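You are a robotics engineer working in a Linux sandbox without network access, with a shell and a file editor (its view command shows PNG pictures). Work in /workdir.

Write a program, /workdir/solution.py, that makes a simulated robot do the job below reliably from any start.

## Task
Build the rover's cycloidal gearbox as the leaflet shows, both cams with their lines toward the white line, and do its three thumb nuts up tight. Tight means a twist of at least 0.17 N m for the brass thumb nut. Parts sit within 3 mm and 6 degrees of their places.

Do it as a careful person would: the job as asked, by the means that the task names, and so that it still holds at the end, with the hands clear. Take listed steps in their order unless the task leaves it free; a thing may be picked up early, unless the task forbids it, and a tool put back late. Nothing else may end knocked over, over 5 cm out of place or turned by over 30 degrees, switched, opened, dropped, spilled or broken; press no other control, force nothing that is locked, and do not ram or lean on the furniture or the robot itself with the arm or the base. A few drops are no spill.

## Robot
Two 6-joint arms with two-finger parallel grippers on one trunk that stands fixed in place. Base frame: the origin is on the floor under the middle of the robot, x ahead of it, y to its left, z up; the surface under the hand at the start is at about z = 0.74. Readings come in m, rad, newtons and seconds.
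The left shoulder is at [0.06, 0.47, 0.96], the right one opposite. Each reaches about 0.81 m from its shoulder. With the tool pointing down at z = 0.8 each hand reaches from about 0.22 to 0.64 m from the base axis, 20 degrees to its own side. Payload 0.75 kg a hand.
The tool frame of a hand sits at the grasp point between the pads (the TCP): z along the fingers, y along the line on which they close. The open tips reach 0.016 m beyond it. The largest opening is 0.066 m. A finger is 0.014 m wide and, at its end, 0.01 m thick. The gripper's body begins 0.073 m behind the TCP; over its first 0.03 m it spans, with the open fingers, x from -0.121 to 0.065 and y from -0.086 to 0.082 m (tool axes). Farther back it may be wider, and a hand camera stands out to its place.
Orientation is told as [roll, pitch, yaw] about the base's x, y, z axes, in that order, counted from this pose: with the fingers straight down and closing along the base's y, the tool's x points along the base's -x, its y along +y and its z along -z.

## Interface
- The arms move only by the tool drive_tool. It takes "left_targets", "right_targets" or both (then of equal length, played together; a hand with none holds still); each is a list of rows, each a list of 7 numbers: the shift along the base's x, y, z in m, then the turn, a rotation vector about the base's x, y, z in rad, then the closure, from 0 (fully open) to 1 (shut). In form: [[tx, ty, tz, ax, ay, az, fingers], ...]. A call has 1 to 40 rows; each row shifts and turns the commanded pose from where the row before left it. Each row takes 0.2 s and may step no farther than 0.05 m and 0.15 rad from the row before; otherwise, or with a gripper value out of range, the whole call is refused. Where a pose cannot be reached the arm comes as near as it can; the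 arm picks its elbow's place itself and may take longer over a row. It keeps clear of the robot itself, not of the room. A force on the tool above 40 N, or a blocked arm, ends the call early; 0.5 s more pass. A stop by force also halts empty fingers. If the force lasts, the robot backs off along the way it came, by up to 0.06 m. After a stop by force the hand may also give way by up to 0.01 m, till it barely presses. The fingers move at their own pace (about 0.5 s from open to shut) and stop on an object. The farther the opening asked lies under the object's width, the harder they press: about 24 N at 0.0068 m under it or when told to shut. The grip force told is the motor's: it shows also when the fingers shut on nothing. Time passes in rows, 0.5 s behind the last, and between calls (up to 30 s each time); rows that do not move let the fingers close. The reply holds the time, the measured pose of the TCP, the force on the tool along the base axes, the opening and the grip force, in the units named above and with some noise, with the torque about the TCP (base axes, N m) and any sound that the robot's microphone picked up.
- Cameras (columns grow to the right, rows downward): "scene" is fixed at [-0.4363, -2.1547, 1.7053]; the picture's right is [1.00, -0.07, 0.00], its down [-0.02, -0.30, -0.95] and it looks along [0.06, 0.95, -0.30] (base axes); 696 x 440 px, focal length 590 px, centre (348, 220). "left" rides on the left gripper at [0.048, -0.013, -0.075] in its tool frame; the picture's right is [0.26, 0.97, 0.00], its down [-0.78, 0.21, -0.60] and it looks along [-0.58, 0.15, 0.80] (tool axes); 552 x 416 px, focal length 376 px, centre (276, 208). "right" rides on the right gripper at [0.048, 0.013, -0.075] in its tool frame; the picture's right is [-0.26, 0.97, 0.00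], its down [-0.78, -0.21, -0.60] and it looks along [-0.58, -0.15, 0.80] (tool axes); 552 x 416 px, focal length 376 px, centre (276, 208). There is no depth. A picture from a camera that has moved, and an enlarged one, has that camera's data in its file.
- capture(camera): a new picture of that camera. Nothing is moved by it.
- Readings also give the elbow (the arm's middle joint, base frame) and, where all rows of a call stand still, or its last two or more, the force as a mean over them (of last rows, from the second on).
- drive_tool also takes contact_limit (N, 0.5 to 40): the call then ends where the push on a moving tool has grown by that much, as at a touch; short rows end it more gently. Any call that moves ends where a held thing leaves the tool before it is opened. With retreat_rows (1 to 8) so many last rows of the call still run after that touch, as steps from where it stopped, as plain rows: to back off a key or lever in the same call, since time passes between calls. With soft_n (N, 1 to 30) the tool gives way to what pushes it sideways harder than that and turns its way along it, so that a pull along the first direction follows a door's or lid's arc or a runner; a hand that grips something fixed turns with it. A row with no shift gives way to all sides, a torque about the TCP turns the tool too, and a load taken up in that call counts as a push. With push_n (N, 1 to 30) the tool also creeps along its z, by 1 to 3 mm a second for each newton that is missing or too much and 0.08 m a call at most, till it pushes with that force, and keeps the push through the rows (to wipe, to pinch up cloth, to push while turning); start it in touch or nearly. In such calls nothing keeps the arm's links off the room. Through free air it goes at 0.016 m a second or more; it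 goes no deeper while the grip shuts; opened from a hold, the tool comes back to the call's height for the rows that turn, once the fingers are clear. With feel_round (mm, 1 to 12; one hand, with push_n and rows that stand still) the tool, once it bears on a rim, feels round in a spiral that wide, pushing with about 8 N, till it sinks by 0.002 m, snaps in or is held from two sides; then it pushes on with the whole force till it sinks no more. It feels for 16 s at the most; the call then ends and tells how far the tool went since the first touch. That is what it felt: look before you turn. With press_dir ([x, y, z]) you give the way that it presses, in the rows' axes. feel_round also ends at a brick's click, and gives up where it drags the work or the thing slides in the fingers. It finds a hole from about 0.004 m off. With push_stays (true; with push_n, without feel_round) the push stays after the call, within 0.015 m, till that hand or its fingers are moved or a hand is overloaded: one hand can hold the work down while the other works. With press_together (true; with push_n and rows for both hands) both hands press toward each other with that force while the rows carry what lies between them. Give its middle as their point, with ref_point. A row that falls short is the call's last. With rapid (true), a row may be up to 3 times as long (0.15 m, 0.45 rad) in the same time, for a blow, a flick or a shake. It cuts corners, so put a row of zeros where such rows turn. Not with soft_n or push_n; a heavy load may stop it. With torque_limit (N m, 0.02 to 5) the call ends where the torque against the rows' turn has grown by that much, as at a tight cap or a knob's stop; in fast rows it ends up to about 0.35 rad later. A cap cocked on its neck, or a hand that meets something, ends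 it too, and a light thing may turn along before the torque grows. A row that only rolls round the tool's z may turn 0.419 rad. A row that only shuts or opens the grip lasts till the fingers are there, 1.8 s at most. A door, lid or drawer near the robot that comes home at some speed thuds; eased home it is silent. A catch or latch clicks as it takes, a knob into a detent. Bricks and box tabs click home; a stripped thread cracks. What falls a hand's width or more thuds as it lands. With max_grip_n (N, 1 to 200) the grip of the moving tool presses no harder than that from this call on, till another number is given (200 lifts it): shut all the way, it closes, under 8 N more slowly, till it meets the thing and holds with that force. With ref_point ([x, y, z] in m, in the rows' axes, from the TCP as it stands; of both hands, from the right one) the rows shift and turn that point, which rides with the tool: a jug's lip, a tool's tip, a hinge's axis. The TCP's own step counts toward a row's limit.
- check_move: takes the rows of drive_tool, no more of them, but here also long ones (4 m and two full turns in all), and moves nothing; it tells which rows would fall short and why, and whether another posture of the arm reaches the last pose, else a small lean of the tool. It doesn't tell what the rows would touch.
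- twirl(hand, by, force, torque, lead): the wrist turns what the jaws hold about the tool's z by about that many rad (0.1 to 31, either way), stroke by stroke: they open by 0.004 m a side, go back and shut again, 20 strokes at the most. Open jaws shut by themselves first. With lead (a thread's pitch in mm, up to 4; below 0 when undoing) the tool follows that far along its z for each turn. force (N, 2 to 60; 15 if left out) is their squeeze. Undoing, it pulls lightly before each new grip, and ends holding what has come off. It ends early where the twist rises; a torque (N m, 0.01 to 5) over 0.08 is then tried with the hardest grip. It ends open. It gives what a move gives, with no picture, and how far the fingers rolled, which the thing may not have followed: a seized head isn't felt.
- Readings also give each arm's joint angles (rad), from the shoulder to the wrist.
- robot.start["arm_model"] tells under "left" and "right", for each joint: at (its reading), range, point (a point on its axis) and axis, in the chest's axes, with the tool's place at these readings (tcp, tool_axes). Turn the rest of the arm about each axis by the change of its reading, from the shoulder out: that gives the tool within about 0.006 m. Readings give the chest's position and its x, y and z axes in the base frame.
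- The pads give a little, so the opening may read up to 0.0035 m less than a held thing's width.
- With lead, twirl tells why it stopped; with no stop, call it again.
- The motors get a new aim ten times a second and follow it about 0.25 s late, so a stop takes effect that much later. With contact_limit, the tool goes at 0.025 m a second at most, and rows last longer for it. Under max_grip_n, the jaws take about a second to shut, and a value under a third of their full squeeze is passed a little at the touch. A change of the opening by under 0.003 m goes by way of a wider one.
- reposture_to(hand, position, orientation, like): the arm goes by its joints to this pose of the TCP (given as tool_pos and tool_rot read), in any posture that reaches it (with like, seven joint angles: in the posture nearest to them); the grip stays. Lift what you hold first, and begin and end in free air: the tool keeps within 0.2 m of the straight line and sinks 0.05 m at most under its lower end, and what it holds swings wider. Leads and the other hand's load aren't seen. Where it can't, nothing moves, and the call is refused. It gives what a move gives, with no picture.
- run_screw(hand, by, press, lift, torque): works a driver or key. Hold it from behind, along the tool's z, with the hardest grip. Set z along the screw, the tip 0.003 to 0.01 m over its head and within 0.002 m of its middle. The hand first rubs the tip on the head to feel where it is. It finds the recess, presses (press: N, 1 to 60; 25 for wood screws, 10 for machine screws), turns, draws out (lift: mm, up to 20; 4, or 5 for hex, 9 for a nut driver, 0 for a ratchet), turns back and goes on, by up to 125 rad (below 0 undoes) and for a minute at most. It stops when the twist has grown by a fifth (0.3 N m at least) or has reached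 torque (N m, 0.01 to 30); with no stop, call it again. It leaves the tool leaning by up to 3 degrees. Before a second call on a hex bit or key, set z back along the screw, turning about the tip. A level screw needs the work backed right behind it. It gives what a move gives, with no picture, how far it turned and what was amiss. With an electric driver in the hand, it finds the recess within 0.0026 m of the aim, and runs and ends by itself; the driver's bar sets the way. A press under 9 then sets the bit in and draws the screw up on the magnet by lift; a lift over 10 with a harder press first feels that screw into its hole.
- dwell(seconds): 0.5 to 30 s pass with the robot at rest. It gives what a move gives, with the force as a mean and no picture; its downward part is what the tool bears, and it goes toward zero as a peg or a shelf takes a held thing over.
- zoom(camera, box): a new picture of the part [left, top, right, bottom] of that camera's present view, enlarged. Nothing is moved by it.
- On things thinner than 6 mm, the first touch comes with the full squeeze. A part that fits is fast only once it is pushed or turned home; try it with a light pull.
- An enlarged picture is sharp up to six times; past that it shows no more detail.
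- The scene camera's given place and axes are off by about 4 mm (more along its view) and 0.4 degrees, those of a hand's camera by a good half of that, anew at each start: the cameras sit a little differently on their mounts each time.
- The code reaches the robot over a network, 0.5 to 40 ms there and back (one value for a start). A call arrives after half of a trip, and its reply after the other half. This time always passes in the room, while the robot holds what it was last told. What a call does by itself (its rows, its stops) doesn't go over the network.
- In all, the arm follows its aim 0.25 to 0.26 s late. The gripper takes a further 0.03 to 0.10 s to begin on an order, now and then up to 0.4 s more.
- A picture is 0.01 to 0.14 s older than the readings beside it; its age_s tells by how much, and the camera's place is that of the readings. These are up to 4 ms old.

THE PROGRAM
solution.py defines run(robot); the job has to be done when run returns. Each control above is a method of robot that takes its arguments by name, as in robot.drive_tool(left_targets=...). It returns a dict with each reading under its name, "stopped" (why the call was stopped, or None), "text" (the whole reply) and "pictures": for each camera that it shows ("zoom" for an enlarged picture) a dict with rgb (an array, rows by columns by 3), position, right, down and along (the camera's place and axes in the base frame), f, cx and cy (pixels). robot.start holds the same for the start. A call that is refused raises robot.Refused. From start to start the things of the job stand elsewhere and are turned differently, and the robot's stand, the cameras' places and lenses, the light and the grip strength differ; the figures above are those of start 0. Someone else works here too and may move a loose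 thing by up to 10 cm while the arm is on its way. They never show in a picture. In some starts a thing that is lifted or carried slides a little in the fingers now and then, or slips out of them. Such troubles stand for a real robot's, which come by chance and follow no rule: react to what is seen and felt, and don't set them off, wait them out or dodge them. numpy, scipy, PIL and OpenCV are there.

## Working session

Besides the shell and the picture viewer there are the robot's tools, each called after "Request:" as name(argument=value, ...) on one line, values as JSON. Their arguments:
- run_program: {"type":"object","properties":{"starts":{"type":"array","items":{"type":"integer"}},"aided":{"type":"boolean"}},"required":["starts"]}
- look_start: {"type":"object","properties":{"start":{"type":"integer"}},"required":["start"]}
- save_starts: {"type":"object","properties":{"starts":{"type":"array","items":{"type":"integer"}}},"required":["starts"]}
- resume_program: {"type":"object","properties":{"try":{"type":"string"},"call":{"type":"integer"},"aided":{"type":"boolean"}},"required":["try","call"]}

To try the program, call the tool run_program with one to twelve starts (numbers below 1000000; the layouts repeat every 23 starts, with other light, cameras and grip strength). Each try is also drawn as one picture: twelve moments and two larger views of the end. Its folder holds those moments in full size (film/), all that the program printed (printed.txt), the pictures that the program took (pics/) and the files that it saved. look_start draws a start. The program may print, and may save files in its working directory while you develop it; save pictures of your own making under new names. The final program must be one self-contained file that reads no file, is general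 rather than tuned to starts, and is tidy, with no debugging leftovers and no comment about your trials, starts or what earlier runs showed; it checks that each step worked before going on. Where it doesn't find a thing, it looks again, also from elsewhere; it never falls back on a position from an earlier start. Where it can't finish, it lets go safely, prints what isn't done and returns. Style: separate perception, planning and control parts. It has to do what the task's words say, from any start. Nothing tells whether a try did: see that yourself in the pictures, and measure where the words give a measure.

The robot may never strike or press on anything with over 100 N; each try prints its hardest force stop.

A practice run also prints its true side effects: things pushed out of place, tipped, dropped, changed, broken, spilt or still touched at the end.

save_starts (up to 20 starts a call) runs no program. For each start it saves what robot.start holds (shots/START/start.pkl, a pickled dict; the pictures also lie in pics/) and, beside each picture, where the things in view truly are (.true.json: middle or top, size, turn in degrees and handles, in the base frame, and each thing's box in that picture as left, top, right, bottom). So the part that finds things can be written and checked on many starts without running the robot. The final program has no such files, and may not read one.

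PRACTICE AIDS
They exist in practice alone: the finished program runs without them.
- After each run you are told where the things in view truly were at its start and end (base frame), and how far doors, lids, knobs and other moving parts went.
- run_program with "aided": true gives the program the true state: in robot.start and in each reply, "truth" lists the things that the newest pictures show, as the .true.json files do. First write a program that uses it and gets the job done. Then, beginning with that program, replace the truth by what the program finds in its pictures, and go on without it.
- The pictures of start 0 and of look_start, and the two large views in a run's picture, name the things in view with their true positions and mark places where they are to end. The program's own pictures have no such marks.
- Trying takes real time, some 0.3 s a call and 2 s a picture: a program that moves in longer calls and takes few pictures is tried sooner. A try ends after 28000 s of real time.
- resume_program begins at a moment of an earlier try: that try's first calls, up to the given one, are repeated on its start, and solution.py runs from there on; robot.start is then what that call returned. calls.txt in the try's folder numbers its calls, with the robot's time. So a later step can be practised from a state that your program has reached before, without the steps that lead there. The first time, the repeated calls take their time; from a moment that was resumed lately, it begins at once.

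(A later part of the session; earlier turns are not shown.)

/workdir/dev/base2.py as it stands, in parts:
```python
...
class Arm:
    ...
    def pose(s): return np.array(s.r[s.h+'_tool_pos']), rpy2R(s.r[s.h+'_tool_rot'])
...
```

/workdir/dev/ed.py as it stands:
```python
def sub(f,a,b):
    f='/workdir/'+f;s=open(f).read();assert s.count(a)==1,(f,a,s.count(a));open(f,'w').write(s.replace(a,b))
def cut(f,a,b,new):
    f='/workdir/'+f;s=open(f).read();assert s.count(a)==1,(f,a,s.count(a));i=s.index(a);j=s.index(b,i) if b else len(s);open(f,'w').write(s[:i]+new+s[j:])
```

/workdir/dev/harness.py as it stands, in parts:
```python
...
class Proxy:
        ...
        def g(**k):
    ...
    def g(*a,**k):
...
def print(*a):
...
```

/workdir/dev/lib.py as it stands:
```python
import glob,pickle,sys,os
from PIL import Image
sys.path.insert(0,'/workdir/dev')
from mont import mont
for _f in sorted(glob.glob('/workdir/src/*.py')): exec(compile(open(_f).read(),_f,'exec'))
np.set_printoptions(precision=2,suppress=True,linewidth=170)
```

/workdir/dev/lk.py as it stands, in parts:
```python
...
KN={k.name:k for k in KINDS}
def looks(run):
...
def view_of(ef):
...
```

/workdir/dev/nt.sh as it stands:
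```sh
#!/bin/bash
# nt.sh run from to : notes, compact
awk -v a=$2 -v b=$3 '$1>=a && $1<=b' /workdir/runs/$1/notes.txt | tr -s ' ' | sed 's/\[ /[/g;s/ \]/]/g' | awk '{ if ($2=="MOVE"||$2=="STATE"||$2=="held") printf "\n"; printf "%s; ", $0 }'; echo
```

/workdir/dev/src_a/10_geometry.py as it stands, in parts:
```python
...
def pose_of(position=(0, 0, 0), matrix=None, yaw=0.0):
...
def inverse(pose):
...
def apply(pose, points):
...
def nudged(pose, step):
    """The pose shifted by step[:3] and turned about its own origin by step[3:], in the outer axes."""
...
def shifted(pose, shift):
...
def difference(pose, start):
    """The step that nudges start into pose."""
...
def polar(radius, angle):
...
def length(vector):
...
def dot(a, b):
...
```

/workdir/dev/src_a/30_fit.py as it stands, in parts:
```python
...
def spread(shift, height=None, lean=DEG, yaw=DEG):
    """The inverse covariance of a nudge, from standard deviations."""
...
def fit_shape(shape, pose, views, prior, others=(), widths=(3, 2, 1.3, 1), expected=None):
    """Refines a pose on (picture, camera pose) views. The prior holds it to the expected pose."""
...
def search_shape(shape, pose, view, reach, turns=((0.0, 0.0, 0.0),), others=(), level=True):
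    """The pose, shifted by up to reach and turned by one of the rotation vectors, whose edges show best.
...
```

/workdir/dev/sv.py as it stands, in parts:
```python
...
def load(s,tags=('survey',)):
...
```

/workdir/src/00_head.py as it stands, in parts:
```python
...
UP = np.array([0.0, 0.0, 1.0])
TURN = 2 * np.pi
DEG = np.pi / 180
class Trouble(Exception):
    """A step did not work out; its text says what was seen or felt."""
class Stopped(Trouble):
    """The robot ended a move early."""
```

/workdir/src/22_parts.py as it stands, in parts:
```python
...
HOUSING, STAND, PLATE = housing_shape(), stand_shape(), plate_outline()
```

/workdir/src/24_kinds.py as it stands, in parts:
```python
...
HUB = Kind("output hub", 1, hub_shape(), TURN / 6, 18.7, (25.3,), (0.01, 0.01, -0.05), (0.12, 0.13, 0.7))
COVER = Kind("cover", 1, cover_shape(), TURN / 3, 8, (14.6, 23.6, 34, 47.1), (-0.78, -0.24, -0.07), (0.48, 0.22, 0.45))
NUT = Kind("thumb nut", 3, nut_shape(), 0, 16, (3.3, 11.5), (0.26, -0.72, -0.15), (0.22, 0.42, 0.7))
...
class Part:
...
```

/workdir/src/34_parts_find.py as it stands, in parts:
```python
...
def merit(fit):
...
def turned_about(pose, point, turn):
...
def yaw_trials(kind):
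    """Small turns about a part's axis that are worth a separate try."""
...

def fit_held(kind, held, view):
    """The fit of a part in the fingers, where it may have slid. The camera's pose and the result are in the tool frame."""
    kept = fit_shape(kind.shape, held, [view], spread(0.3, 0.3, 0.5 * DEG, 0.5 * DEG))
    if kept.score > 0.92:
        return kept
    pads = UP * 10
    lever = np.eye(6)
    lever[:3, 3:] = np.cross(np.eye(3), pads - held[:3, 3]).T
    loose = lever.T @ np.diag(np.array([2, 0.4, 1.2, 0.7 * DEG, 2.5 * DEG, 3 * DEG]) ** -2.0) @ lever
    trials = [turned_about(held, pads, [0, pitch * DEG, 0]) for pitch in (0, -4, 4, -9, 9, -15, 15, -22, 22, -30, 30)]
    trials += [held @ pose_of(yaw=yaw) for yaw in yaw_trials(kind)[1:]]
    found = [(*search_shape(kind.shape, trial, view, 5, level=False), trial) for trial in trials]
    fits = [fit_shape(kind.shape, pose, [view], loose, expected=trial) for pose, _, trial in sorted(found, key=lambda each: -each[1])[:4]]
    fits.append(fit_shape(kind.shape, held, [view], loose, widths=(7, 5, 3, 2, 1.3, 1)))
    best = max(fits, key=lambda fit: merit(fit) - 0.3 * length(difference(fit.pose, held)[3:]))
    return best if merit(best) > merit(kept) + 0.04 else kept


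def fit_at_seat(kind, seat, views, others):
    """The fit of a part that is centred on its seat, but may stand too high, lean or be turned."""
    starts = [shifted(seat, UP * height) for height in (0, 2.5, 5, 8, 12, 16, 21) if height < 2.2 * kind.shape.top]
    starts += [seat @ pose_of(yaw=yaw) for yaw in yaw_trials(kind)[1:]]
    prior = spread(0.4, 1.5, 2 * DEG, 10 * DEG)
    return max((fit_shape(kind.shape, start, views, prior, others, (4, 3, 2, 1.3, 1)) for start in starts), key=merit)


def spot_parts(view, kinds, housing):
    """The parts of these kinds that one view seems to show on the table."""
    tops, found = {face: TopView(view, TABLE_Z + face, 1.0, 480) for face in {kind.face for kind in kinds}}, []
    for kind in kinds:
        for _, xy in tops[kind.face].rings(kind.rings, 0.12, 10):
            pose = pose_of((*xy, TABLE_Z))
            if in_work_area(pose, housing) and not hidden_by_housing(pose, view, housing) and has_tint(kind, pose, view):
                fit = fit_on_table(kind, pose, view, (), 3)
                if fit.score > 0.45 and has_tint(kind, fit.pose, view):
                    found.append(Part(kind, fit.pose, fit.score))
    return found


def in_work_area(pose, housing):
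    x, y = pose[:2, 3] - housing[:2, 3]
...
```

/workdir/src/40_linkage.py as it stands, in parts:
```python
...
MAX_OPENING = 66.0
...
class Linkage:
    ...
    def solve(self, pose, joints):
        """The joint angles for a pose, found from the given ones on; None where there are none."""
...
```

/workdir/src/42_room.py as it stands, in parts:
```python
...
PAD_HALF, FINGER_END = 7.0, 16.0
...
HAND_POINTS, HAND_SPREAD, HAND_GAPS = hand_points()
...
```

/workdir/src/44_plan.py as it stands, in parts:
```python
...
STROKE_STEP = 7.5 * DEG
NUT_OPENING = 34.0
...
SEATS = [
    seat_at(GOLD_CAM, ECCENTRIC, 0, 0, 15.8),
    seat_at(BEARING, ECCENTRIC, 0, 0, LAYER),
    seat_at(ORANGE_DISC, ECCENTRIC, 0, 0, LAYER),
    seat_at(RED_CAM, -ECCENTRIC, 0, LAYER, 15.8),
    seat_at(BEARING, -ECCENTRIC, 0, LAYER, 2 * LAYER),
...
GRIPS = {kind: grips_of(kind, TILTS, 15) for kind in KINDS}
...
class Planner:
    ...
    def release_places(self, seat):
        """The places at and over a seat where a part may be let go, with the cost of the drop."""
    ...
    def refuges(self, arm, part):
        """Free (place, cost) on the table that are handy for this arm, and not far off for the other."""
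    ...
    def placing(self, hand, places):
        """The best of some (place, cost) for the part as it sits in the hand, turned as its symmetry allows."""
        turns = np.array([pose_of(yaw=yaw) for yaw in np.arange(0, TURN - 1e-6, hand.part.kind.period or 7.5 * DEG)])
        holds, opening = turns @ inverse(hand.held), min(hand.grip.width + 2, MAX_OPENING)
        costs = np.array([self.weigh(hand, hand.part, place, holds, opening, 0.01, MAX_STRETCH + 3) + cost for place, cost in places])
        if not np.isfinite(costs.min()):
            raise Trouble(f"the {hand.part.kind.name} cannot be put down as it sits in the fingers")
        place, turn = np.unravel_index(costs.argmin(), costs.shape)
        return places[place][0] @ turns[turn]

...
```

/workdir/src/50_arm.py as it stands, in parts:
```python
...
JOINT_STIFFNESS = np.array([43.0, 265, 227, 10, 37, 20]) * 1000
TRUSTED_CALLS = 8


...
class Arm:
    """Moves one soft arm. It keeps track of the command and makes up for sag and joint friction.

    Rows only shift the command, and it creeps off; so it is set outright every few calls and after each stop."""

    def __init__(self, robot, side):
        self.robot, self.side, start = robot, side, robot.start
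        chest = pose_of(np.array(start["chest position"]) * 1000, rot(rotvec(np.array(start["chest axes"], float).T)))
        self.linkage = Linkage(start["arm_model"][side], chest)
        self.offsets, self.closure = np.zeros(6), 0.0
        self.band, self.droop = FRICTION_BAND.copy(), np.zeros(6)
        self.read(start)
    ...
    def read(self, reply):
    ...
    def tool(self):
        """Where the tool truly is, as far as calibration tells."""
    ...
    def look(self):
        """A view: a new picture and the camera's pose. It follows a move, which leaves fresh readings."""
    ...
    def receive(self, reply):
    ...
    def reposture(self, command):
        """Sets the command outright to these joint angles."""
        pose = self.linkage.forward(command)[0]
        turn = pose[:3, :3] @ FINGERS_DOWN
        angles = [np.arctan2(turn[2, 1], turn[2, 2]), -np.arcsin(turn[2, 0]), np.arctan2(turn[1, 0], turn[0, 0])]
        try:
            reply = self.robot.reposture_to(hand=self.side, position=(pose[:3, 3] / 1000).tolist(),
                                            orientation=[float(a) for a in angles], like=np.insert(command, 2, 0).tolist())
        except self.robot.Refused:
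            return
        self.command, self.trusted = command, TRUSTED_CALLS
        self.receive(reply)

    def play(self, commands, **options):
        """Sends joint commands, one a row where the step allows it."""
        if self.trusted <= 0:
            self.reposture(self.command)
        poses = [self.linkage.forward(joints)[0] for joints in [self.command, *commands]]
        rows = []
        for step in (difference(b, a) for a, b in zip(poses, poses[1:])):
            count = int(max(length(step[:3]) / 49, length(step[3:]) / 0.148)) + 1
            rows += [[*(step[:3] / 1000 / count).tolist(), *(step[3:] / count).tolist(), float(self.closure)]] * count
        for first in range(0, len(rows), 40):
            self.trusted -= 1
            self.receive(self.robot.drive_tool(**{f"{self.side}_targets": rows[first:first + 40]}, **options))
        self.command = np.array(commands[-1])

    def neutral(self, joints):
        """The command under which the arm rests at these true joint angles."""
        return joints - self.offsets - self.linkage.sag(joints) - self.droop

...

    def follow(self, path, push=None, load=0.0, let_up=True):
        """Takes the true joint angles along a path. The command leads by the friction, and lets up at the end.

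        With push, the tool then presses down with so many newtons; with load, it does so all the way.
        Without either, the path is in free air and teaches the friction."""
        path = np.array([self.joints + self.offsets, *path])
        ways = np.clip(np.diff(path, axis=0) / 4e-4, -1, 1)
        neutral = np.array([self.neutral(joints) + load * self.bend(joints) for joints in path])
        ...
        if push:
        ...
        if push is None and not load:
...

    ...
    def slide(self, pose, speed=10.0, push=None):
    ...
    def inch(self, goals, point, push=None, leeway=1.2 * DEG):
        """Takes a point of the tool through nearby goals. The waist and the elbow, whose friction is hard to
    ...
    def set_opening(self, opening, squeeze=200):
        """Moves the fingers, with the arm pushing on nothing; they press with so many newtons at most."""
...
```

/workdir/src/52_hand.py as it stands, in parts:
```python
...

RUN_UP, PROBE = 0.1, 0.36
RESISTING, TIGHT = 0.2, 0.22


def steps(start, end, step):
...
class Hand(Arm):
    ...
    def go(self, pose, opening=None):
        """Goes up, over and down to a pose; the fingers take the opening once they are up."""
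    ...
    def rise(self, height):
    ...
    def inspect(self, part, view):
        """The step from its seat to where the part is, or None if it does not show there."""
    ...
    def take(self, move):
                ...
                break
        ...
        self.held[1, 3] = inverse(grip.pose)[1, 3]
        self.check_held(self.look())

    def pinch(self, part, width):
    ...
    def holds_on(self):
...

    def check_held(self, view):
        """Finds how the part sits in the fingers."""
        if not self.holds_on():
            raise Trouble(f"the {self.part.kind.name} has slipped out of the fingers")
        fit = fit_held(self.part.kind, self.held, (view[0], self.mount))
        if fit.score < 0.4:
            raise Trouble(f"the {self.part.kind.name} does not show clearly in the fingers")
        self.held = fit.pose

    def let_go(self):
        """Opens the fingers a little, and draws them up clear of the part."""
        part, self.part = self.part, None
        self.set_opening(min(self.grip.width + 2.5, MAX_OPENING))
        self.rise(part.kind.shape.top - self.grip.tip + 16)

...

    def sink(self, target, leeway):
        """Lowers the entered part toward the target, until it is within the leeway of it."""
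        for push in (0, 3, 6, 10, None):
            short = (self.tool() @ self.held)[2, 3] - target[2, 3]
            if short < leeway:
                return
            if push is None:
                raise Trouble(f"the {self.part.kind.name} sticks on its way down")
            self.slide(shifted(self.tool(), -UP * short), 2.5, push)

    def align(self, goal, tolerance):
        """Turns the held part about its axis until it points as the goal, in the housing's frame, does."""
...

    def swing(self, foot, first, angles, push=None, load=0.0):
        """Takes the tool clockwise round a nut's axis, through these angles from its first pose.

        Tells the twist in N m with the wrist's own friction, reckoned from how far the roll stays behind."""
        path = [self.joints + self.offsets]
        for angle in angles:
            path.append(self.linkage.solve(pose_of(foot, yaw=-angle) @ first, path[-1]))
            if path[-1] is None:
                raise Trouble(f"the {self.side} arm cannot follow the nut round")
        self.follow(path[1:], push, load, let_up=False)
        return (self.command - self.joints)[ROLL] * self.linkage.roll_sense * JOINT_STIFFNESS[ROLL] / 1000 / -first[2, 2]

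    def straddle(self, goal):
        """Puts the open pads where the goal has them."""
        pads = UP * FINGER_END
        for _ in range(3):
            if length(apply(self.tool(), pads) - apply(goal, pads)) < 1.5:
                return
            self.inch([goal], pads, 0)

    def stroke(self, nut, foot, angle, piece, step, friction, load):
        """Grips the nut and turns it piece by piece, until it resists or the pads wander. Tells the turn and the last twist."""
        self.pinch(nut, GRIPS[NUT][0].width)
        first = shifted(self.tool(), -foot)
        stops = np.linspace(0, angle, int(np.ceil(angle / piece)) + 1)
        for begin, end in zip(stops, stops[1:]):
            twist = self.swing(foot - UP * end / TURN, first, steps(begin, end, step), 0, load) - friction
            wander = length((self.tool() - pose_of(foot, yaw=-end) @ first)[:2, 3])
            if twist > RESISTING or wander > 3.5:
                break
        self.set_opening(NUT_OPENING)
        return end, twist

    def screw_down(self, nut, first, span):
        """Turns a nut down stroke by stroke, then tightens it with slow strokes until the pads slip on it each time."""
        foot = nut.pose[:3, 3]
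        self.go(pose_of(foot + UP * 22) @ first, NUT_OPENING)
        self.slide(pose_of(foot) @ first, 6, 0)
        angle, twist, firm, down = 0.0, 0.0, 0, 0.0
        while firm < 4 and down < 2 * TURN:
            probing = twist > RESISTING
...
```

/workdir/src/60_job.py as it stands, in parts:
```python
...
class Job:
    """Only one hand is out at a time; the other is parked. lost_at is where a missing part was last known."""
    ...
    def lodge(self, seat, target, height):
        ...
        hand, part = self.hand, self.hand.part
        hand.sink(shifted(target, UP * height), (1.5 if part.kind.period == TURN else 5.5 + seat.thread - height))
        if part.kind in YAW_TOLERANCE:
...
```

```bash
cd /workdir/dev; python - <<'E'
from lib import *
np.set_printoptions(precision=3)
L,st=pickle.load(open('/workdir/runs/031_start6/log.pkl','rb'))
n=0
for e in L:
    if e[0]=='call' and 'torque_limit' in e[3]:
        n+=1
        if n in(9,10):
            k=e[3];print(e[1],{a:b for a,b in k.items() if 'targets' not in a},e[4]['left_finger_force']);print(np.array(k['left_targets'])*[1000,1000,1000,1,1,1,1])
print(n)
L,st=pickle.load(open('/workdir/runs/037_start2/log.pkl','rb'))
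for e in L:
    if e[0]=='call' and ('torque_limit' in e[3] or e[2]=='twirl'): o=e[4];print(e[1],e[2],o['right_wrist_torque'],o['right_force'],o['right_tool_pos'],o['time_s'])
E
```

```text
204 {'torque_limit': 0.05} 29.9
[[-0.296  2.261 -1.94   0.013 -0.009 -0.001  1.   ]
 [-0.079  1.41  -1.592 -0.008  0.037 -0.134  1.   ]
 [-1.153 -2.539  1.996  0.004 -0.006 -0.135  1.   ]
 [-0.02   0.034  0.018  0.006 -0.003 -0.13   1.   ]
 [-0.003 -0.003 -0.007  0.006 -0.003 -0.13   1.   ]
 [ 0.     0.     0.     0.     0.     0.     1.   ]
 [ 0.     0.     0.     0.     0.     0.     1.   ]
 [-0.037  0.052  0.071 -0.001 -0.001  0.004  1.   ]]
209 {'torque_limit': 0.05} 29.8
[[ 2.028  1.538  3.104 -0.    -0.015  0.003  1.   ]
 [ 0.031 -0.067 -0.037 -0.018  0.031 -0.041  1.   ]
 [-1.733 -1.553 -3.044  0.009  0.001 -0.045  1.   ]
 [-0.002  0.004  0.003  0.002 -0.001 -0.04   1.   ]
 [-0.    -0.    -0.001  0.002 -0.001 -0.04   1.   ]
 [-0.    -0.    -0.001  0.002 -0.001 -0.04   1.   ]
 [-0.    -0.    -0.001  0.002 -0.001 -0.04   1.   ]
 [-0.    -0.    -0.001  0.002 -0.001 -0.04   1.   ]
 [-0.    -0.    -0.001  0.002 -0.001 -0.04   1.   ]
 [-0.    -0.    -0.001  0.002 -0.001 -0.04   1.   ]
 [-0.    -0.    -0.001  0.002 -0.001 -0.04   1.   ]
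 [ 0.     0.     0.     0.     0.     0.     1.   ]
 [ 0.     0.     0.     0.     0.     0.     1.   ]
 [-0.012  0.015  0.02  -0.    -0.     0.005  1.   ]]
22
474 drive_tool [0.04, -0.1, -0.16] [-2.0, -0.8, 0.1] [0.4318, -0.153, 0.8499] 1103.2
481 drive_tool [0.01, -0.09, -0.2] [-1.0, -2.1, -0.2] [0.4311, -0.1538, 0.8505] 1110.9
488 drive_tool [0.04, 0.13, 0.34] [0.6, 0.1, 0.3] [0.4321, -0.1527, 0.8493] 1126.3
496 drive_tool [0.19, -0.1, 0.33] [-6.8, -7.8, 0.0] [0.4318, -0.1526, 0.8495] 1144.9
503 drive_tool [0.0, 0.15, 0.3] [0.8, 0.1, 0.9] [0.4308, -0.153, 0.8498] 1159.9
510 drive_tool [-0.02, 0.13, -0.21] [0.7, 1.4, -0.4] [0.4313, -0.1534, 0.8502] 1168.9
518 drive_tool [0.09, 0.18, 0.34] [1.7, -0.1, 0.8] [0.4329, -0.1525, 0.8502] 1179.7
526 twirl [0.03, -0.1, -0.07] [-2.3, -1.4, 0.2] [0.4313, -0.1528, 0.8491] 1208.8
533 twirl [-0.01, -0.12, -0.06] [-1.8, -1.4, -0.6] [0.4322, -0.1527, 0.8495] 1230.6
540 twirl [0.04, -0.07, 0.09] [-3.7, -4.2, -1.4] [0.4322, -0.1535, 0.8502] 1245.6
```

```bash
cd /workdir/dev; python - <<'E'
from ed import *
f='src/50_arm.py'
sub(f,'TRUSTED_CALLS = 8\n','TRUSTED_ROWS = 60\n')
sub(f,'self.command, self.trusted = command, TRUSTED_CALLS','self.command, self.trusted = command, TRUSTED_ROWS')
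sub(f,'''        for first in range(0, len(rows), 40):
            self.trusted -= 1
''','''        self.trusted -= len(rows)
        for first in range(0, len(rows), 40):
''')
sub(f,'set outright every few calls and after each stop','set outright every so many rows and after each stop')
sub(f,'def follow(self, path, push=None, load=0.0, let_up=True):','def follow(self, path, push=None, load=0.0, let_up=True):')
f='src/52_hand.py'
sub(f,'''RUN_UP, PROBE = 0.1, 0.36
RESISTING, TIGHT = 0.2, 0.22
''','''TIGHT = 0.17            # N m
RUN_UP = 0.1
''')
cut(f,'    def swing(self',None,'''    def swing(self, foot, first, angles, push=None, load=0.0):
        """Takes the tool clockwise round a nut's axis, through these angles from its first pose.

        Tells the twist in N m that the wrist's roll is left with, its own friction included."""
        path = [self.joints + self.offsets]
        for angle in angles:
            path.append(self.linkage.solve(pose_of(foot, yaw=-angle) @ first, path[-1]))
            if path[-1] is None:
                raise Trouble(f"the {self.side} arm cannot follow the nut round")
        self.follow(path[1:], push, load, let_up=False)
        return np.dot(self.reply[f"{self.side}_wrist_torque"], self.tool()[:3, 2]) / first[2, 2]

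    def straddle(self, goal):
        """Puts the open pads where the goal has them."""
        pads = UP * FINGER_END
        for _ in range(3):
            if length((apply(inverse(goal) @ self.tool(), pads) - pads) * [1, 0.6, 1]) < 1.6:
                return
            self.inch([goal], pads, 0)

    def stroke(self, nut, foot, angle, piece, load):
        """Grips the nut and turns it piece by piece, unless the pads wander on it. Tells the turn and each piece's twist."""
        self.pinch(nut, GRIPS[NUT][0].width)
        first, begin, twists = shifted(self.tool(), -foot), 0.0, []
        for end in steps(0, angle, piece):
            twists.append(self.swing(foot - UP * end / TURN, first, steps(begin, end, STROKE_STEP), 0, load))
            wander, begin = apply(inverse(pose_of(foot, yaw=-end) @ first), self.tool()[:3, 3]), end
            if length(wander * [1, 0.4, 1]) > 2.2:
                break
        self.set_opening(NUT_OPENING)
        return begin, twists

    def screw_down(self, nut, first, span):
        """Turns a nut down in long strokes, then in short pieces until it withstands a tight twist again and again."""
        foot = nut.pose[:3, 3]
        self.go(pose_of(foot + UP * 22) @ first, NUT_OPENING)
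        self.slide(pose_of(foot) @ first, 6, 0)
        angle, frictions, twists, height = 0.0, [], [], nut.seat.thread
        while np.sum(np.array(twists[-8:]) > TIGHT) < 4:
            if nut.turned > (nut.seat.thread + 5) * TURN:
                break
            frictions.append(self.swing(foot, first, [*steps(angle, 0, STROKE_STEP), *steps(0, RUN_UP, RUN_UP / 2)]))
            misfit = self.inspect(nut, self.look())
            if misfit is None:
                raise Trouble("a nut does not show on its stud")
            height = (height + np.clip(misfit[2], 0, nut.seat.thread)) / 2
            foot = nut.pose[:3, 3] - misfit[:3] + UP * height
            self.straddle(pose_of(foot, yaw=-RUN_UP) @ first)
            free = min(misfit[2], nut.seat.thread - nut.turned / TURN) > 2 + span / TURN
            turn, felt = self.stroke(nut, foot, span - RUN_UP, TURN if free else 0.5, 4.0 * (height > 5.5))
            angle, nut.turned = RUN_UP + turn, nut.turned + turn
            twists += [twist - np.median(frictions) for twist in felt]
        self.rise(22)
''')
E
cat > t22.py <<'E'
from lk import *
import sys
def job_at(run,call):
    L,st=pickle.load(open(f'/workdir/runs/{run}/log.pkl','rb'));S=pickle.loads(st[min(st)])
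    class R: start=S['start']
    job=Job(R());e=[e for e in L if e[0]=='look' and e[1]<=call][-1]
    for h,d in zip(job.hands,S['hands']): vars(h).update(d)
    job.bench.housing=e[9];job.bench.parts=[Part(KN[n],p,seat=(min([s for s in SEATS if s.kind.name==n],key=lambda s:length(apply(e[9],s.pose[:3,3])-p[:3,3])) if sd else None)) for n,p,sd in e[10]]
    h=job.hands[e[2]=='right'];h.read([x for x in L if x[0]=='call' and x[1]<=call and 'time_s' in x[4]][-1][4]);job.hand=h
    if e[7]:
        h.held=e[8];T=(e[3]@inverse(e[4]))@e[8];h.part=min([p for p in job.bench.parts if p.kind.name==e[7]],key=lambda p:length(p.pose[:3,3]-T[:3,3]));h.grip=GRIPS[h.part.kind][0]
    return job,h
E
grep -n "cannot be put" ../runs/033*/notes.txt | awk '{print $1,$2}' | sed 's/..\/runs\///' | tr '\n' ' '; ./nt.sh 033_start7 105 125 | cut -c1-900; ./nt.sh 033_start3 205 250 | cut -c1-1500
```

```text
033_start0/notes.txt:268:353 PRINT 033_start1/notes.txt:318:388 PRINT 033_start3/notes.txt:107:161 PRINT 033_start3/notes.txt:109:163 PRINT 033_start3/notes.txt:111:165 PRINT 033_start3/notes.txt:113:167 PRINT 033_start3/notes.txt:115:169 PRINT 033_start7/notes.txt:37:101 PRINT 033_start7/notes.txt:39:103 PRINT 033_start7/notes.txt:41:105 PRINT 033_start7/notes.txt:43:107 PRINT 033_start7/notes.txt:45:109 PRINT 033_start8/notes.txt:285:362 PRINT 105 PRINT While clearing up: the gold cam cannot be put down as it sits in the fingers.; 106 opening 0.00 15.90 33.00; 107 PRINT While clearing up: the gold cam cannot be put down as it sits in the fingers.; 108 opening 0.00 15.90 33.30; 109 PRINT While clearing up: the gold cam cannot be put down as it sits in the fingers.; 109 PRINT job.fill(seat);states[CALLS[0]]=pickle.dumps(dump(job));note('STATE',n+1); 
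```

```bash
cd /workdir/dev; ./nt.sh 033_start7 90 102 | cut -c1-900; ./nt.sh 033_start3 148 162 | cut -c1-1200;./nt.sh 033_start0 343 356 | cut -c1-900; ./nt.sh 033_start1 377 392 | cut -c1-900;./nt.sh 033_start8 354 364 | cut -c1-900; python - <<'E'
from t22 import *
for run,c in (('033_start7',101),('033_start3',161),('033_start0',353),('033_start1',388),('033_start8',362)):
    job,h=job_at(run,c);P=h.part
    T=inverse(h.held);pts=apply(T,HAND_POINTS+np.outer(HAND_SPREAD*h.opening,[0,1,0]))
    print(run,P.kind.name,'lowest hand point in part frame %.1f'%pts[:,2].min(),'tool z',T[:3,2],'pos',T[:3,3])
E
```

```text
91 LOOKAT [434. 316. 740.]; 93 LOOKAT [290. 239. 740.]; 93 STOCK blu(261,-164)1.00 red(455,-278)0.99 ora(247,115)1.00 cov(444,-446)0.98 thu(327,78)0.98 gol(538,49)0.98 thu(290,-31)0.97 thu(540,-221)0.91 bal(454,176)0.88 rol(392,44)0.86 rol(528,132)0.83 rol(460,40)0.82 out(540,-35)0.84 bal(311,-309)0.84 rol(336,232)0.81 rol(308,295)0.71 rol(433,315)0.69 rol(290,239)0.68; 93 PRINT 18 parts [400.34 -98.05]; 
93 STATE; 
93 MOVE gold cam left tilt 18 cost 2.19 w 17.20 stage [538. 50.] t=227; 95 locate 0.97 271 [0.1 -0.22 -0.15] 2.1; 97 locate 0.96 270 [-0.51 0.17 -0.19] -0.7; 98 inch [0.23 -1.11 2.18] [-0.03 -0.15 0.19]; 99 inch [0.21 -0.58 0.39] [0.17 -0.14 -0.04]; 100 opening 0.00 15.90 33.10; 
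101 held 0.99 183 [-0.77 0.15 0.18] [0.32 0.58 -0.3]; 101 PRINT Trying again: the gold cam cannot be put down as it sits in the fingers.; 102 opening 0.00 15.90 33.00; 
148 housing [0.1 -0.19 0.29] [-0.04 0.02 0.07]; 148 INSPECT ball bearing 0.75 464 [-0.07 0.04 -0.27] [0.63 0.16 1.62]; 
148 STATE 2; 
148 MOVE orange disc left tilt 12 cost 2.56 w 58.20 stage [645. 258.] t=220; 151 locate 0.18 845 [-10.45 -8.35 0.01] 2.4; 151 PRINT Trying again: the orange disc is no longer where it was seen.; 154 LOOKAT [645. 258. 740.]; 154 LOOKFOR orange disc [645.44 258.21] orange disc [705.82 329.2] False; 
154 MOVE orange disc left tilt 18 cost 2.82 w 58.20 stage [706. 329.] t=369; 156 locate 0.89 837 [1.54 -0.28 0.7] -0.1; 158 locate 0.74 832 [0.41 -0.11 0.78] -0.0; 159 inch [1.32 -0.21 0.08] [0.03 -0.55 0.16]; 160 opening 0.00 57.10 33.20; 
161 held 0.98 752 [0.38 0.04 -1.89] [-0.05 -0.51 -0.09]; 161 PRINT Trying again: the orange disc cannot be put down as it sits in the fingers.; 162 opening 0.00 57.10 32.90; 
343 opening 18.50 18.80 0.00; 345 housing [-0.07 0.02 -0.34] [0.07 -0.06 -0.05]; 345 INSPECT roller 0.91 300 [-0.07 0.18 0.07] [-0.05 0.11 -6.12]; 
345 STATE 12; 
345 MOVE roller left tilt 18 cost 2.23 w 16.00 seat [565. 372.] t=743; 348 locate 0.91 376 [-0.06 -0.57 0.01] 0.8; 350 locate 0.92 376 [-0.5 0.2 -0.01] -3.6; 351 inch [-0.82 0.4 -1.13] [-0.16 1. 0.29]; 352 opening 0.00 14.80 24.40; 
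353 held 0.93 269 [0.27 0.34 -0.19] [-0.43 0.33 0.13]; 353 PRINT Trying again: the roller cannot be put down as it sits in the fingers.; 354 opening 0.00 14.80 23.40; 
377 housing [0.14 0.3 -0.11] [0.02 -0. 0.02]; 377 INSPECT cover 0.93 427 [-0.22 -0.66 0.18] [-0.17 -0.02 0.07]; 
377 STATE 15; 
377 MOVE thumb nut right tilt 12 cost 0.81 w 24.40 seat [367. -52.] t=806; 380 locate 0.82 261 [0.57 -0.08 0.07] -18.0; 382 locate 0.86 261 [-0.36 0.03 0.01] -23.2; 383 inch [-0.79 -1.79 -2.23] [-0.84 0.17 -0.15]; 384 inch [-0.89 -1.91 -3.47] [-0.93 0.16 0.01]; 385 inch [-0.46 -1.9 -3.1] [-0.91 0.08 -0.]; 386 inch [-0.56 -1. -2.72] [-0.88 0.12 -0.05]; 387 opening 0.00 23.80 22.10; 
388 held 0.96 208 [0.66 0.08 -0.13] [0.4 -0.94 -0.07]; 388 PRINT Trying again: the thumb nut cannot be put down as it sits in the fingers.; 389 opening 0.00 23.80 21.80; 
392 held 0.99 207 [0.13 -0.01 -0.31] [0.2 -0.23 -0.03]; 
354 housing [0. 0. 0.] [0. 0. 0.]; 354 INSPECT roller 0.93 267 [-0.34 -0.09 -0.26] [-0.33 -0.13 6.6]; 
354 STATE 12; 
354 MOVE roller left tilt -20 cost 2.79 w 16.00 seat [296. 265.] t=792; 357 locate 0.86 367 [0.93 -0.86 0.02] -8.0; 359 locate 0.94 362 [-0.94 0.28 0.] -3.1; 360 inch [-0.04 0.83 -1.26] [0.49 0.39 -0.07]; 361 opening 0.00 14.80 21.50; 
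362 held 0.93 273 [-0.34 -0.01 -0.07] [-0. -0.5 -0.]; 362 PRINT Trying again: the roller cannot be put down as it sits in the fingers.; 363 opening 0.00 14.80 21.90; 
033_start7 gold cam lowest hand point in part frame -0.2 tool z [ 0.08 -0.3  -0.95] pos [-0.73  2.46 17.26]
033_start3 orange disc lowest hand point in part frame 1.4 tool z [ 0.28 -0.16 -0.95] pos [-10.02   5.7   18.91]
033_start0 roller lowest hand point in part frame 11.2 tool z [ 0.28 -0.08 -0.96] pos [-4.79  1.45 28.65]
033_start1 thumb nut lowest hand point in part frame 4.1 tool z [ 0.14  0.13 -0.98] pos [-3.09 -2.74 21.43]
033_start8 roller lowest hand point in part frame 10.9 tool z [-0.25  0.25 -0.94] pos [ 2.3  -2.44 28.41]
```

```bash
cd /workdir/runs; for s in 0 1 2 3 4 5 6 7 8 9; do echo "== $s"; python - <<E
import numpy as np
kind='';out=[]
for l in open('033_start$s/notes.txt'):
    w=l.replace('[',' ').replace(']',' ').split()
    if len(w)<3 or not w[0].isdigit(): continue
    if w[1]=='MOVE':
        if w[2]=='turning': break
        kind=w[2]+w[3][:3];n=0
    if w[1]=='held':
        v=np.array(w[2:10],float);n+=1
        if v[0]<0.7 or np.linalg.norm(v[2:5])>1.8 or np.linalg.norm(v[5:8])>4.5: out.append('%s %s#%d %.2f %s %s'%(w[0],kind,n,v[0],v[2:5].round(1),v[5:8].round()))
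    if w[1]=='PRINT' and 'parts' not in l and 'clearing' not in l: out.append(w[0]+' '+' '.join(w[4:])[:70])
print('; '.join(out).replace('  ',' '))
E
done
```

```text
== 0
267 rollerrig#1 0.95 [-2.4 -0.2 1.9] [ 0. -0. -2.]; 353 the roller cannot be put down as it sits in the fingers.
== 1
202 the blue disc is no longer where it was seen.; 366 coverrig#3 0.99 [-1.2 -0.4 -4.4] [ 0. -4. 0.]; 388 the thumb nut cannot be put down as it sits in the fingers.
== 2
365 coverrig#2 0.99 [ 0.5 -0.2 3.7] [-0. 4. 0.]
== 3
151 the orange disc is no longer where it was seen.; 161 orangedis#1 0.98 [ 0.4 0. -1.9] [-0. -1. -0.]; 161 the orange disc cannot be put down as it sits in the fingers.; 169 0 =pickle.dumps(dump(job));note('STATE',n+1)
== 4
394 the cover does not show on its seat.; 406 coverrig#1 0.54 [-0.4 -1. -1. ] [ 1. -3. -0.]
== 5
205 bluedis#1 0.99 [-0.9 0.1 -2. ] [-0. 0. -0.]; 351 the output hub sticks on its way down.; 355 outputhub#6 0.81 [ 3.1 0.8 -1. ] [-1. 5. 1.]; 361 the output hub is no longer where it was seen.; 372 outputhub#1 0.85 [-1.6 0.1 -0.9] [-0. -2. -0.]
== 6
132 orangedis#1 0.99 [ 0.2 0.1 -2.6] [-0. -0. -0.]; 352 the thumb nut is no longer where it was seen.
== 7
101 the gold cam cannot be put down as it sits in the fingers.; 109 0 =pickle.dumps(dump(job));note('STATE',n+1)
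== 8
141 the right arm ended a move early: stopped in row 2 (right hand): the h; 147 the orange disc is no longer where it was seen.; 362 the roller cannot be put down as it sits in the fingers.; 398 outputhub#2 0.53 [ 1.3 -0.4 2.8] [-0. -4. -2.]; 401 outputhub#3 0.81 [-1.9 0.2 3.9] [-0. -2. 0.]; 407 outputhub#5 0.83 [-2.3 0.2 0.8] [-0. -3. 1.]; 408 the left arm ended a move early: it fell short of a pose.; 413 outputhub#6 0.18 [6.6 0.7 0.8] [ 0. 5. -0.]; 417 outputhub#7 0.20 [7.1 1.1 0.6] [-0. 5. -1.]; 421 outputhub#8 0.20 [7.1 0.6 0.3] [ 0. 5. -1.]; 425 outputhub#9 0.19 [6.2 0.9 1.4] [ 0. 4. -1.]; 425 0 =pickle.dumps(dump(job));note('STATE',n+1)
== 9
156 redcam#1 0.99 [-1.8 -0.4 2.5] [-0. 0. -2.]; 335 rollerlef#2 0.94 [ 1. -0.1 1.6] [ 0. 0. -0.]; 338 rollerlef#3 0.95 [-3.2 0.1 1. ] [-0. -9. 0.]; 353 rollerlef#8 0.95 [-10.  0.  -2.3] [ -0. -31. -0.]; 354 the left arm ended a move early: it fell short of a pose.; 432 coverlef#2 0.89 [ 0.6 -0.  2.3] [-0. 2. 0.]
```

```bash
cd /workdir/runs; cat > ../dev/pk.py <<'E'
import sys,glob
for d in sorted(glob.glob(f'/workdir/runs/{sys.argv[1]}_start*'),key=lambda d:int(d.split('start')[1])):
    out=[];cur=None
    for l in open(d+'/notes.txt'):
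        w=l.replace('[',' ').replace(']',' ').split()
        if len(w)<2 or not w[0].isdigit(): continue
        if w[1]=='MOVE':
            cur=[('~' if 'stage' in l else '')+(w[2][:2] if w[2] not in('turning',) else 'T'),0];out.append(cur)
        elif cur and w[1] in('held','op'): cur[1]+=1
        elif cur and w[1]=='PRINT' and 'end' != w[2]: cur[0]+='!'
    print(d.split('start')[1],' '.join('%s%d'%(k,n-(k[0]!='T')) for k,n in out)[:330])
E
python ../dev/pk.py 033; cd ../dev; ./nt.sh 033_start5 325 379 | cut -c1-700; ./nt.sh 033_start8 131 150 | cut -c1-1200
```

```text
0 go2 ba1 ~or1 or2 re2 ba1 bl6 ro1 ro1 ro2 ro1 ro1 ro1 ro!1 ro1 ou2 co1 th3 T!0 T!0 T!0 T0 th!0 th1 T!0 T!0 T!0 T!0 T!0 T0 ~th1 th8 T!0 T!0 T!0 T!0 T!0 T!0 T!0 T!0 T!0 T!0 T!0 T!!0
1 ~go1 go2 ba3 ~or1 or2 re2 ba1 bl!-1 bl3 ro2 ro1 ro1 ro1 ro1 ro1 ro1 ou1 co4 th!1 th1 T!0 T!0 T!0 T!0 T!0 T!0 T!0 T!0 T!0 T!0 T!0 T!!0
2 ~go1 go2 ba1 ~or-1 ~or1 or-1 or2 re2 ba1 bl2 ro1 ro1 ro1 ro1 ro1 ro1 ro1 ~ro0 ou1 co1 th2 T0 th!13 th1 T!0 T!0 T!0 T!0 T!0 T!0 T!0 T!0 T!0 T!0 T!0 T!!0
3 go8 ba3 ~or!-1 ~or!!!!!!0
4 go3 ~go2 ba2 or2 ~re1 re3 ba1 bl4 ro1 ro1 ro1 ro2 ro1 ro1 ro1 ou3 co2 ~co!-1 ~co0 th1 T!0 T!0 T!0 T!0 T!0 T!0 T!0 T!0 T!0 T!0 T!0 T!0 T!!0
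5 go2 ba1 or4 re2 ba1 ~bl1 bl2 ro1 ro1 ro1 ro1 ro1 ro1 ro1 ou!5 ou!-1 ou1 co1 th2 T!0 T!0 T!0 T!0 T!0 T!0 T!0 T!0 T0 th3 T!0 T!0 T!0 T!0 T!0 T!0 T!0 T!0 T!0 T!0 T!0 T!0 T!!0
6 go5 ba1 or2 re6 ba2 bl2 ro1 ro1 ro1 ro1 ro1 ro1 ro1 ou1 co2 th!-1 th2 T!0 T!0 T!0 T!0 T!0 T!0 T!0 T!0 T!0 T!0 T!0 T0 th1 T!0 T!0 T!0 T!0 T!0 T!0 T!0 T!0 T!0 T!0 T!0 T!0 T!!0
7 ~go!!!!!!0
8 go2 ba1 ~or!-1 ~or!-1 ~or1 or2 re3 ba1 bl2 ro1 ro1 ro1 ~ro1 ro1 ro1 ro4 ro!1 ro1 ou!!!!!!8
9 go2 ba1 or3 ~re1 re2 ~re2 ba1 ~bl1 bl3 ro1 ro1 ro1 ro1 ro1 ro!8 ro1 ro1 ou1 ~co1 co1 th1 T!0 T!0 T!0 T!0 T!0 T!0 T!0 T!0 T!0 T!0 T!0 T!0 T!!0
325 housing [0.22 -0.21 -0.03] [-0.1 -0.13 -0.11]; 325 INSPECT roller 0.90 348 [-0.38 0.03 0.6] [0.06 0.05 2.39]; 
325 STATE 13; 
325 MOVE output hub left tilt 12 cost 0.65 w 18.90 seat [494. 252.] t=706; 328 locate 0.82 703 [1.11 0.83 0.23] 4.2; 330 locate 0.82 622 [-0.1 0.03 0.24] -0.3; 331 inch [2.19 0.47 1.83] [0.77 0.3 -0.]; 332 inch [-1.58 1. -0.08] [0.95 1.37 0.02]; 333 inch [-0.15 0.01 -1.32] [0.78 0.98 -0.1]; 334 opening 0.00 18.20 33.00; 
335 held 0.86 485 [-1.46 -0.16 -0.54] [-0.4 -0.22 -0.53]; 
337 held 0.85 483 [0.08 0.02 -0.04] [-0.07 0.02 0.03]; 337 housing [0.21 0.09 0.12] [0.01 0.04 -0.1]; 338 inch [0.49 -0.59 2.7] [0.06 -0.64 -0.1]; 339 inch [-1.28 0.4 -5.49] [-0.01 0.21 0.11]; 
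340 held 0.82 484 [0.1 0.13 -0.09] [-0.17 0.12 -0.04]; 340 housing [0.13 -0.01 0.03] [0.01 0.18 0.11]; 341 inch [-1.7 2.74 -3.65] [0.91 -0.21 -0.05]; 342 inch [-1.01 0.53 -8.07] [0.06 0.1 0.04]; 
343 held 0.82 485 [0.03 0.06 0.08] [-0.12 0.09 -0.27]; 343 housing [-0.06 0.02 0.05] [0.08 0.14 -0.06]; 344 inch [-2.08 3.5 -3.94] [0.83 -0.33 0.33]; 345 inch [-0.34 0.94 -5.43] [-0.06 -0.1 -0.01]; 
346 held 0.87 486 [0.02 -0. -0.08] [-0.04 -0. -0.09]; 346 housing [0.17 0.24 -0.05] [0.02 0.09 -0.12]; 347 inch [-0.13 2.71 -2.87] [-0.2 -0.32 0.1]; 351 PRINT Trying again: the output hub sticks on its way down.; 352 opening 0.00 18.10 33.10; 
355 held 0.81 510 [3.09 0.84 -1.05] [-1.09 4.57 0.78]; 357 opening 21.40 21.00 0.00; 
358 MOVE output hub right tilt 12 cost 0.62 w 18.90 seat [320. 55.] t=528; 361 locate 0.13 721 [10.9 0.62 -0.] 18.6; 361 PRINT Trying again: the output hub is no longer where it was seen.; 365 LOOKAT [320. 55. 740.]; 365 LOOKFOR output hub [320.27 55.32] output hub [307.51 120.59] False; 
365 MOVE output hub left tilt 12 cost 0.95 w 18.90 seat [308. 121.] t=797; 367 locate 0.82 724 [-0.28 0.02 0.36] -1.6; 369 locate 0.75 623 [-0.41 0.12 0.41] -1.2; 370 inch [-0.27 -0.46 -0.16] [0.85 0.43 -0.24]; 371 opening 0.00 18.20 33.10; 
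372 held 0.85 479 [-1.59 0.07 -0.94] [-0.35 -2.12 -0.3]; 
374 held 0.85 477 [0.14 0.03 -0.03] [-0.13 0.08 0.16]; 374 housing [0.2 0.01 0.13] [0.05 0.04 -0.11]; 375 inch [-1.97 1.71 -0.36] [0.45 0.3 0.07]; 376 sink [-1.87 1.41 2.78]; 377 opening 21.40 21.10 0.10; 379 housing [0.14 -0.13 0.06] [0.05 -0.07 -0.17]; 379 INSPECT output hub 0.68 630 [0.33 -0.01 0.69] [-0.85 -1.05 2.55]; 
379 STATE 14; 
379 MOVE cover right tilt 6 cost 0.35 w 18.00 seat [376. -290.] t=793; 
131 housing [-0.21 -0.11 0.05] [0.05 0.07 0.03]; 131 INSPECT ball bearing 0.97 447 [0.17 -0.06 -0.78] [0.34 0.1 -0.85]; 
131 STATE 2; 
131 MOVE orange disc right tilt 24 cost 2.97 w 58.20 stage [591. -75.] t=317; 134 locate 0.98 807 [-1.87 0.21 -0.33] 0.2; 136 locate 0.98 792 [0.03 0.01 -0.45] -0.1; 137 inch [-0.33 0.43 4.21] [0.1 -0.43 0.43]; 138 inch [-0.47 -0.65 0.82] [-0.17 -0.36 0.38]; 139 inch [-0.97 -1.41 -2.54] [-0.36 -0.17 0.1]; 140 inch [1.22 -0.44 0.7] [-0.09 -0.5 0.09]; 141 PRINT Trying again: the right arm ended a move early: stopped in row 2 (right hand): the held thing left the tool; the commanded pose is now the measured one.; 142 opening 6.00 6.10 0.20; 
144 MOVE orange disc right tilt -30 cost 3.16 w 58.20 stage [589. -75.] t=350; 147 locate 0.21 842 [6.35 8.46 -0.02] 46.2; 147 PRINT Trying again: the orange disc is no longer where it was seen.; 150 LOOKAT [589. -75. 740.]; 150 LOOKFOR orange disc [589.47 -74.69] orange disc [601.1 -43.16] False; 
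150 MOVE orange disc right tilt 30 cost 6.04 w 64.20 stage [601. -43.] t=375; 
```

```bash
cd /workdir/dev; python - <<'E'
from ed import *
f='src/52_hand.py'
sub(f,'''        angle, frictions, twists, height = 0.0, [], [], nut.seat.thread
        while np.sum(np.array(twists[-8:]) > TIGHT) < 4:
            if nut.turned > (nut.seat.thread + 5) * TURN:
                break
''','''        angle, frictions, twists, spent = 0.0, [], [], max(nut.turned + TURN, (nut.seat.thread + 4) * TURN)
        height = foot[2] - apply(self.bench.housing, nut.seat.pose[:3, 3])[2]
        while np.sum(np.array(twists[-8:]) > TIGHT) < 4 and nut.turned < spent:
''')
sub(f,'''for twist in felt]
        self.rise(22)
''','''for twist in felt]
        self.rise(22)
        if height > 2.5:
            raise Trouble("a nut does not go all the way down")
''')
cut(f,'    def sink(self','    def align(','''    def sink(self, target, leeway):
        """Lowers the entered part toward the target; it has to get within the leeway of it."""
        for push in (0, 3, 6, 10):
            short = (self.tool() @ self.held)[2, 3] - target[2, 3]
            if short < (1.5 if push < 6 else leeway):
                return
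            self.slide(shifted(self.tool(), -UP * short), 2.5, push)
        if (self.tool() @ self.held)[2, 3] - target[2, 3] > leeway:
            raise Trouble(f"the {self.part.kind.name} sticks on its way down")

''')
sub(f,'''        """Finds how the part sits in the fingers."""
        if not self.holds_on():
            raise Trouble(f"the {self.part.kind.name} has slipped out of the fingers")
        fit = fit_held(self.part.kind, self.held, (view[0], self.mount))
        if fit.score < 0.4:
            raise Trouble(f"the {self.part.kind.name} does not show clearly in the fingers")
        self.held = fit.pose
''','''        """Finds how the part sits in the fingers. Unless that must be seen, it is enough to feel the part there."""
        if not self.holds_on():
            raise Trouble(f"the {self.part.kind.name} has slipped out of the fingers")
        fit = fit_held(self.part.kind, self.held, (view[0], self.mount))
        if fit.score > 0.4:
            self.held = fit.pose
        elif must_see:
            raise Trouble(f"the {self.part.kind.name} does not show clearly in the fingers")
''')
sub(f,'def check_held(self, view):','def check_held(self, view, must_see=True):')
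sub(f,'''        self.check_held(self.look())
        self.slide(place @''','''        self.check_held(self.look(), False)
        self.slide(place @''')
sub(f,'''    def let_go(self):''','''    def tip(self):
        """The height of the fingertips on the held part."""
        corners = [(x, y * (self.opening / 2 + 10), FINGER_END) for x in (-PAD_HALF, PAD_HALF) for y in (-1, 1)]
        return apply(inverse(self.held), corners)[:, 2].min()

    def let_go(self):''')
sub(f,'''        part, self.part = self.part, None
        self.set_opening(min(self.grip.width + 2.5, MAX_OPENING))
        self.rise(part.kind.shape.top - self.grip.tip + 16)''','''        depth, self.part = self.part.kind.shape.top - min(self.tip(), self.grip.tip), None
        self.set_opening(min(self.grip.width + 2.5, MAX_OPENING))
        self.rise(depth + 16)''')
f='src/44_plan.py'
sub(f,'''        """The best of some (place, cost) for the part as it sits in the hand, turned as its symmetry allows."""
''','''        """The best of some (place, cost) for the part as it sits in the hand, turned as its symmetry allows.

        Where the fingers reach lower than planned, the place is raised by as much."""
        places = [(shifted(place, UP * max(hand.grip.tip - hand.tip(), 0)), cost) for place, cost in places]
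''')
f='src/60_job.py'
sub(f,"(1.5 if part.kind.period == TURN else 5.5 + seat.thread - height))","1.5 if part.kind.period == TURN else max(5.5 + seat.thread - height, 1.5))")
f='src/34_parts_find.py'
cut(f,'def fit_held','def spot_parts','''def fit_held(kind, held, view):
    """The fit of a part in the fingers, where it may have slid. The camera's pose and the result are in the tool frame."""
    kept = fit_shape(kind.shape, held, [view], spread(0.3, 0.3, 0.5 * DEG, 0.5 * DEG))
    if kept.score > 0.92:
        return kept
    best = fit_slid(kind, held, view, [held])
    if best.score < 0.65:
        starts = [shifted(held, (x, 0, z)) for x in (-8, 0, 8) for z in (-5, 0, 6) if x or z]
        best = max(best, fit_slid(kind, held, view, starts), key=merit)
    return best if merit(best) > merit(kept) + 0.04 else kept


def fit_slid(kind, held, view, starts):
    """The best fit of a held part that has swung about the pads or turned about its axis from one of some poses."""
    pads, lever = UP * 10, np.eye(6)
    lever[:3, 3:] = np.cross(np.eye(3), pads - held[:3, 3]).T
    loose = lever.T @ np.diag(np.array([2, 0.4, 1.2, 0.7 * DEG, 2.5 * DEG, 3 * DEG]) ** -2.0) @ lever
    trials = [turned_about(start, pads, [0, pitch * DEG, 0]) for start in starts for pitch in (0, -4, 4, -9, 9, -15, 15, -22, 22, -30, 30)]
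    trials += [start @ pose_of(yaw=yaw) for start in starts for yaw in yaw_trials(kind)[1:]]
    found = sorted([(*search_shape(kind.shape, trial, view, 5, level=False), trial) for trial in trials], key=lambda each: -each[1])
    fits = [fit_shape(kind.shape, pose, [view], loose, expected=trial) for pose, _, trial in found[:3 + len(starts)]]
    fits += [fit_shape(kind.shape, start, [view], loose, widths=(7, 5, 3, 2, 1.3, 1)) for start in starts]
    return max(fits, key=lambda fit: merit(fit) - 0.3 * length(difference(fit.pose, held)[3:]))


def fit_at_seat(kind, seat, views, others):
    """The fit of a part that is centred on its seat, but may stand too high, lean or be turned."""
    def best_of(starts):
        prior = spread(0.4, 1.5, 2 * DEG, 10 * DEG)
        return max((fit_shape(kind.shape, start, views, prior, others, (4, 3, 2, 1.3, 1)) for start in starts), key=merit)

    heights = [height for height in (0, 2.5, 5, 8, 12, 16, 21) if height < 2.7 * kind.shape.top]
    best = best_of([shifted(seat, UP * height) for height in heights] + [seat @ pose_of(yaw=yaw) for yaw in yaw_trials(kind)[1:]])
    if best.score < 0.65:
        tilts = [np.r_[polar(lean, way), 0] for lean in (4 * DEG, 9 * DEG) for way in np.arange(6) * TURN / 6]
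        leaning = best_of([nudged(seat, np.r_[UP * (0.7 * kind.shape.radius * length(tilt) + more), tilt]) for tilt in tilts for more in (0, 5)])
        best = leaning if merit(leaning) > merit(best) + 0.08 else best
    return best


''')
f='src/50_arm.py'
sub(f,'''            self.receive(self.robot.drive_tool(**{f"{self.side}_targets": rows[first:first + 40]}, **options))
''','''            try:
                self.receive(self.robot.drive_tool(**{f"{self.side}_targets": rows[first:first + 40]}, **options))
            except self.robot.Refused as refusal:
                self.command, self.trusted = self.neutral(self.joints + self.offsets), 0
                raise Stopped(f"the {self.side} arm refused a move: {refusal}") from refusal
''')
E
python - <<'E'
from t22 import *
import time
for run,c,n in (('033_start7',101,None),('033_start3',161,None),('033_start0',353,12),('033_start1',388,15),('033_start8',362,12)):
    job,h=job_at(run,c);P=h.part;L=looks(run);h.check_held((view_of(L[c])[0],None));h.grip=min(GRIPS[P.kind],key=lambda g:g.cost)
    try: print(run,'%.1f'%h.tip(),job.planner.placing(h,job.planner.release_places(SEATS[n]) if n else job.planner.refuges(h,P))[:3,3])
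    except Trouble as t: print(run,t,h.tip())
L=looks('033_start8')
for c in (407,413,417):
    e=L[c][0];t=time.time();f=fit_held(HUB,e[8],(view_of(L[c])[0],e[4]));d=difference(f.pose,e[8]);print(c,f.score,d[:3],d[3:]/DEG,time.time()-t)
L=looks('033_start4');print([c for c in L if 380<c<410])
for c in [c for c in L if 385<c<400]:
    e=L[c][0];seat=e[9]@SEATS[14].pose;t=time.time();f=fit_at_seat(COVER,seat,[view_of(L[c])],[(HOUSING,e[9])]+[(KN[n].shape,p) for n,p,s in e[10] if n!='cover']);d=difference(f.pose,seat);print(c,f.score,f.count,d[:3],d[3:]/DEG,time.time()-t)
E
```

```text
033_start7 -0.4 [235.34  21.95 741.64]Traceback (most recent call last):
  File "<stdin>", line 4, in <module>
  File "/workdir/src/52_hand.py", line 133, in check_held
    raise Trouble(f"the {self.part.kind.name} has slipped out of the fingers")
lib.Trouble: the orange disc has slipped out of the fingers
```

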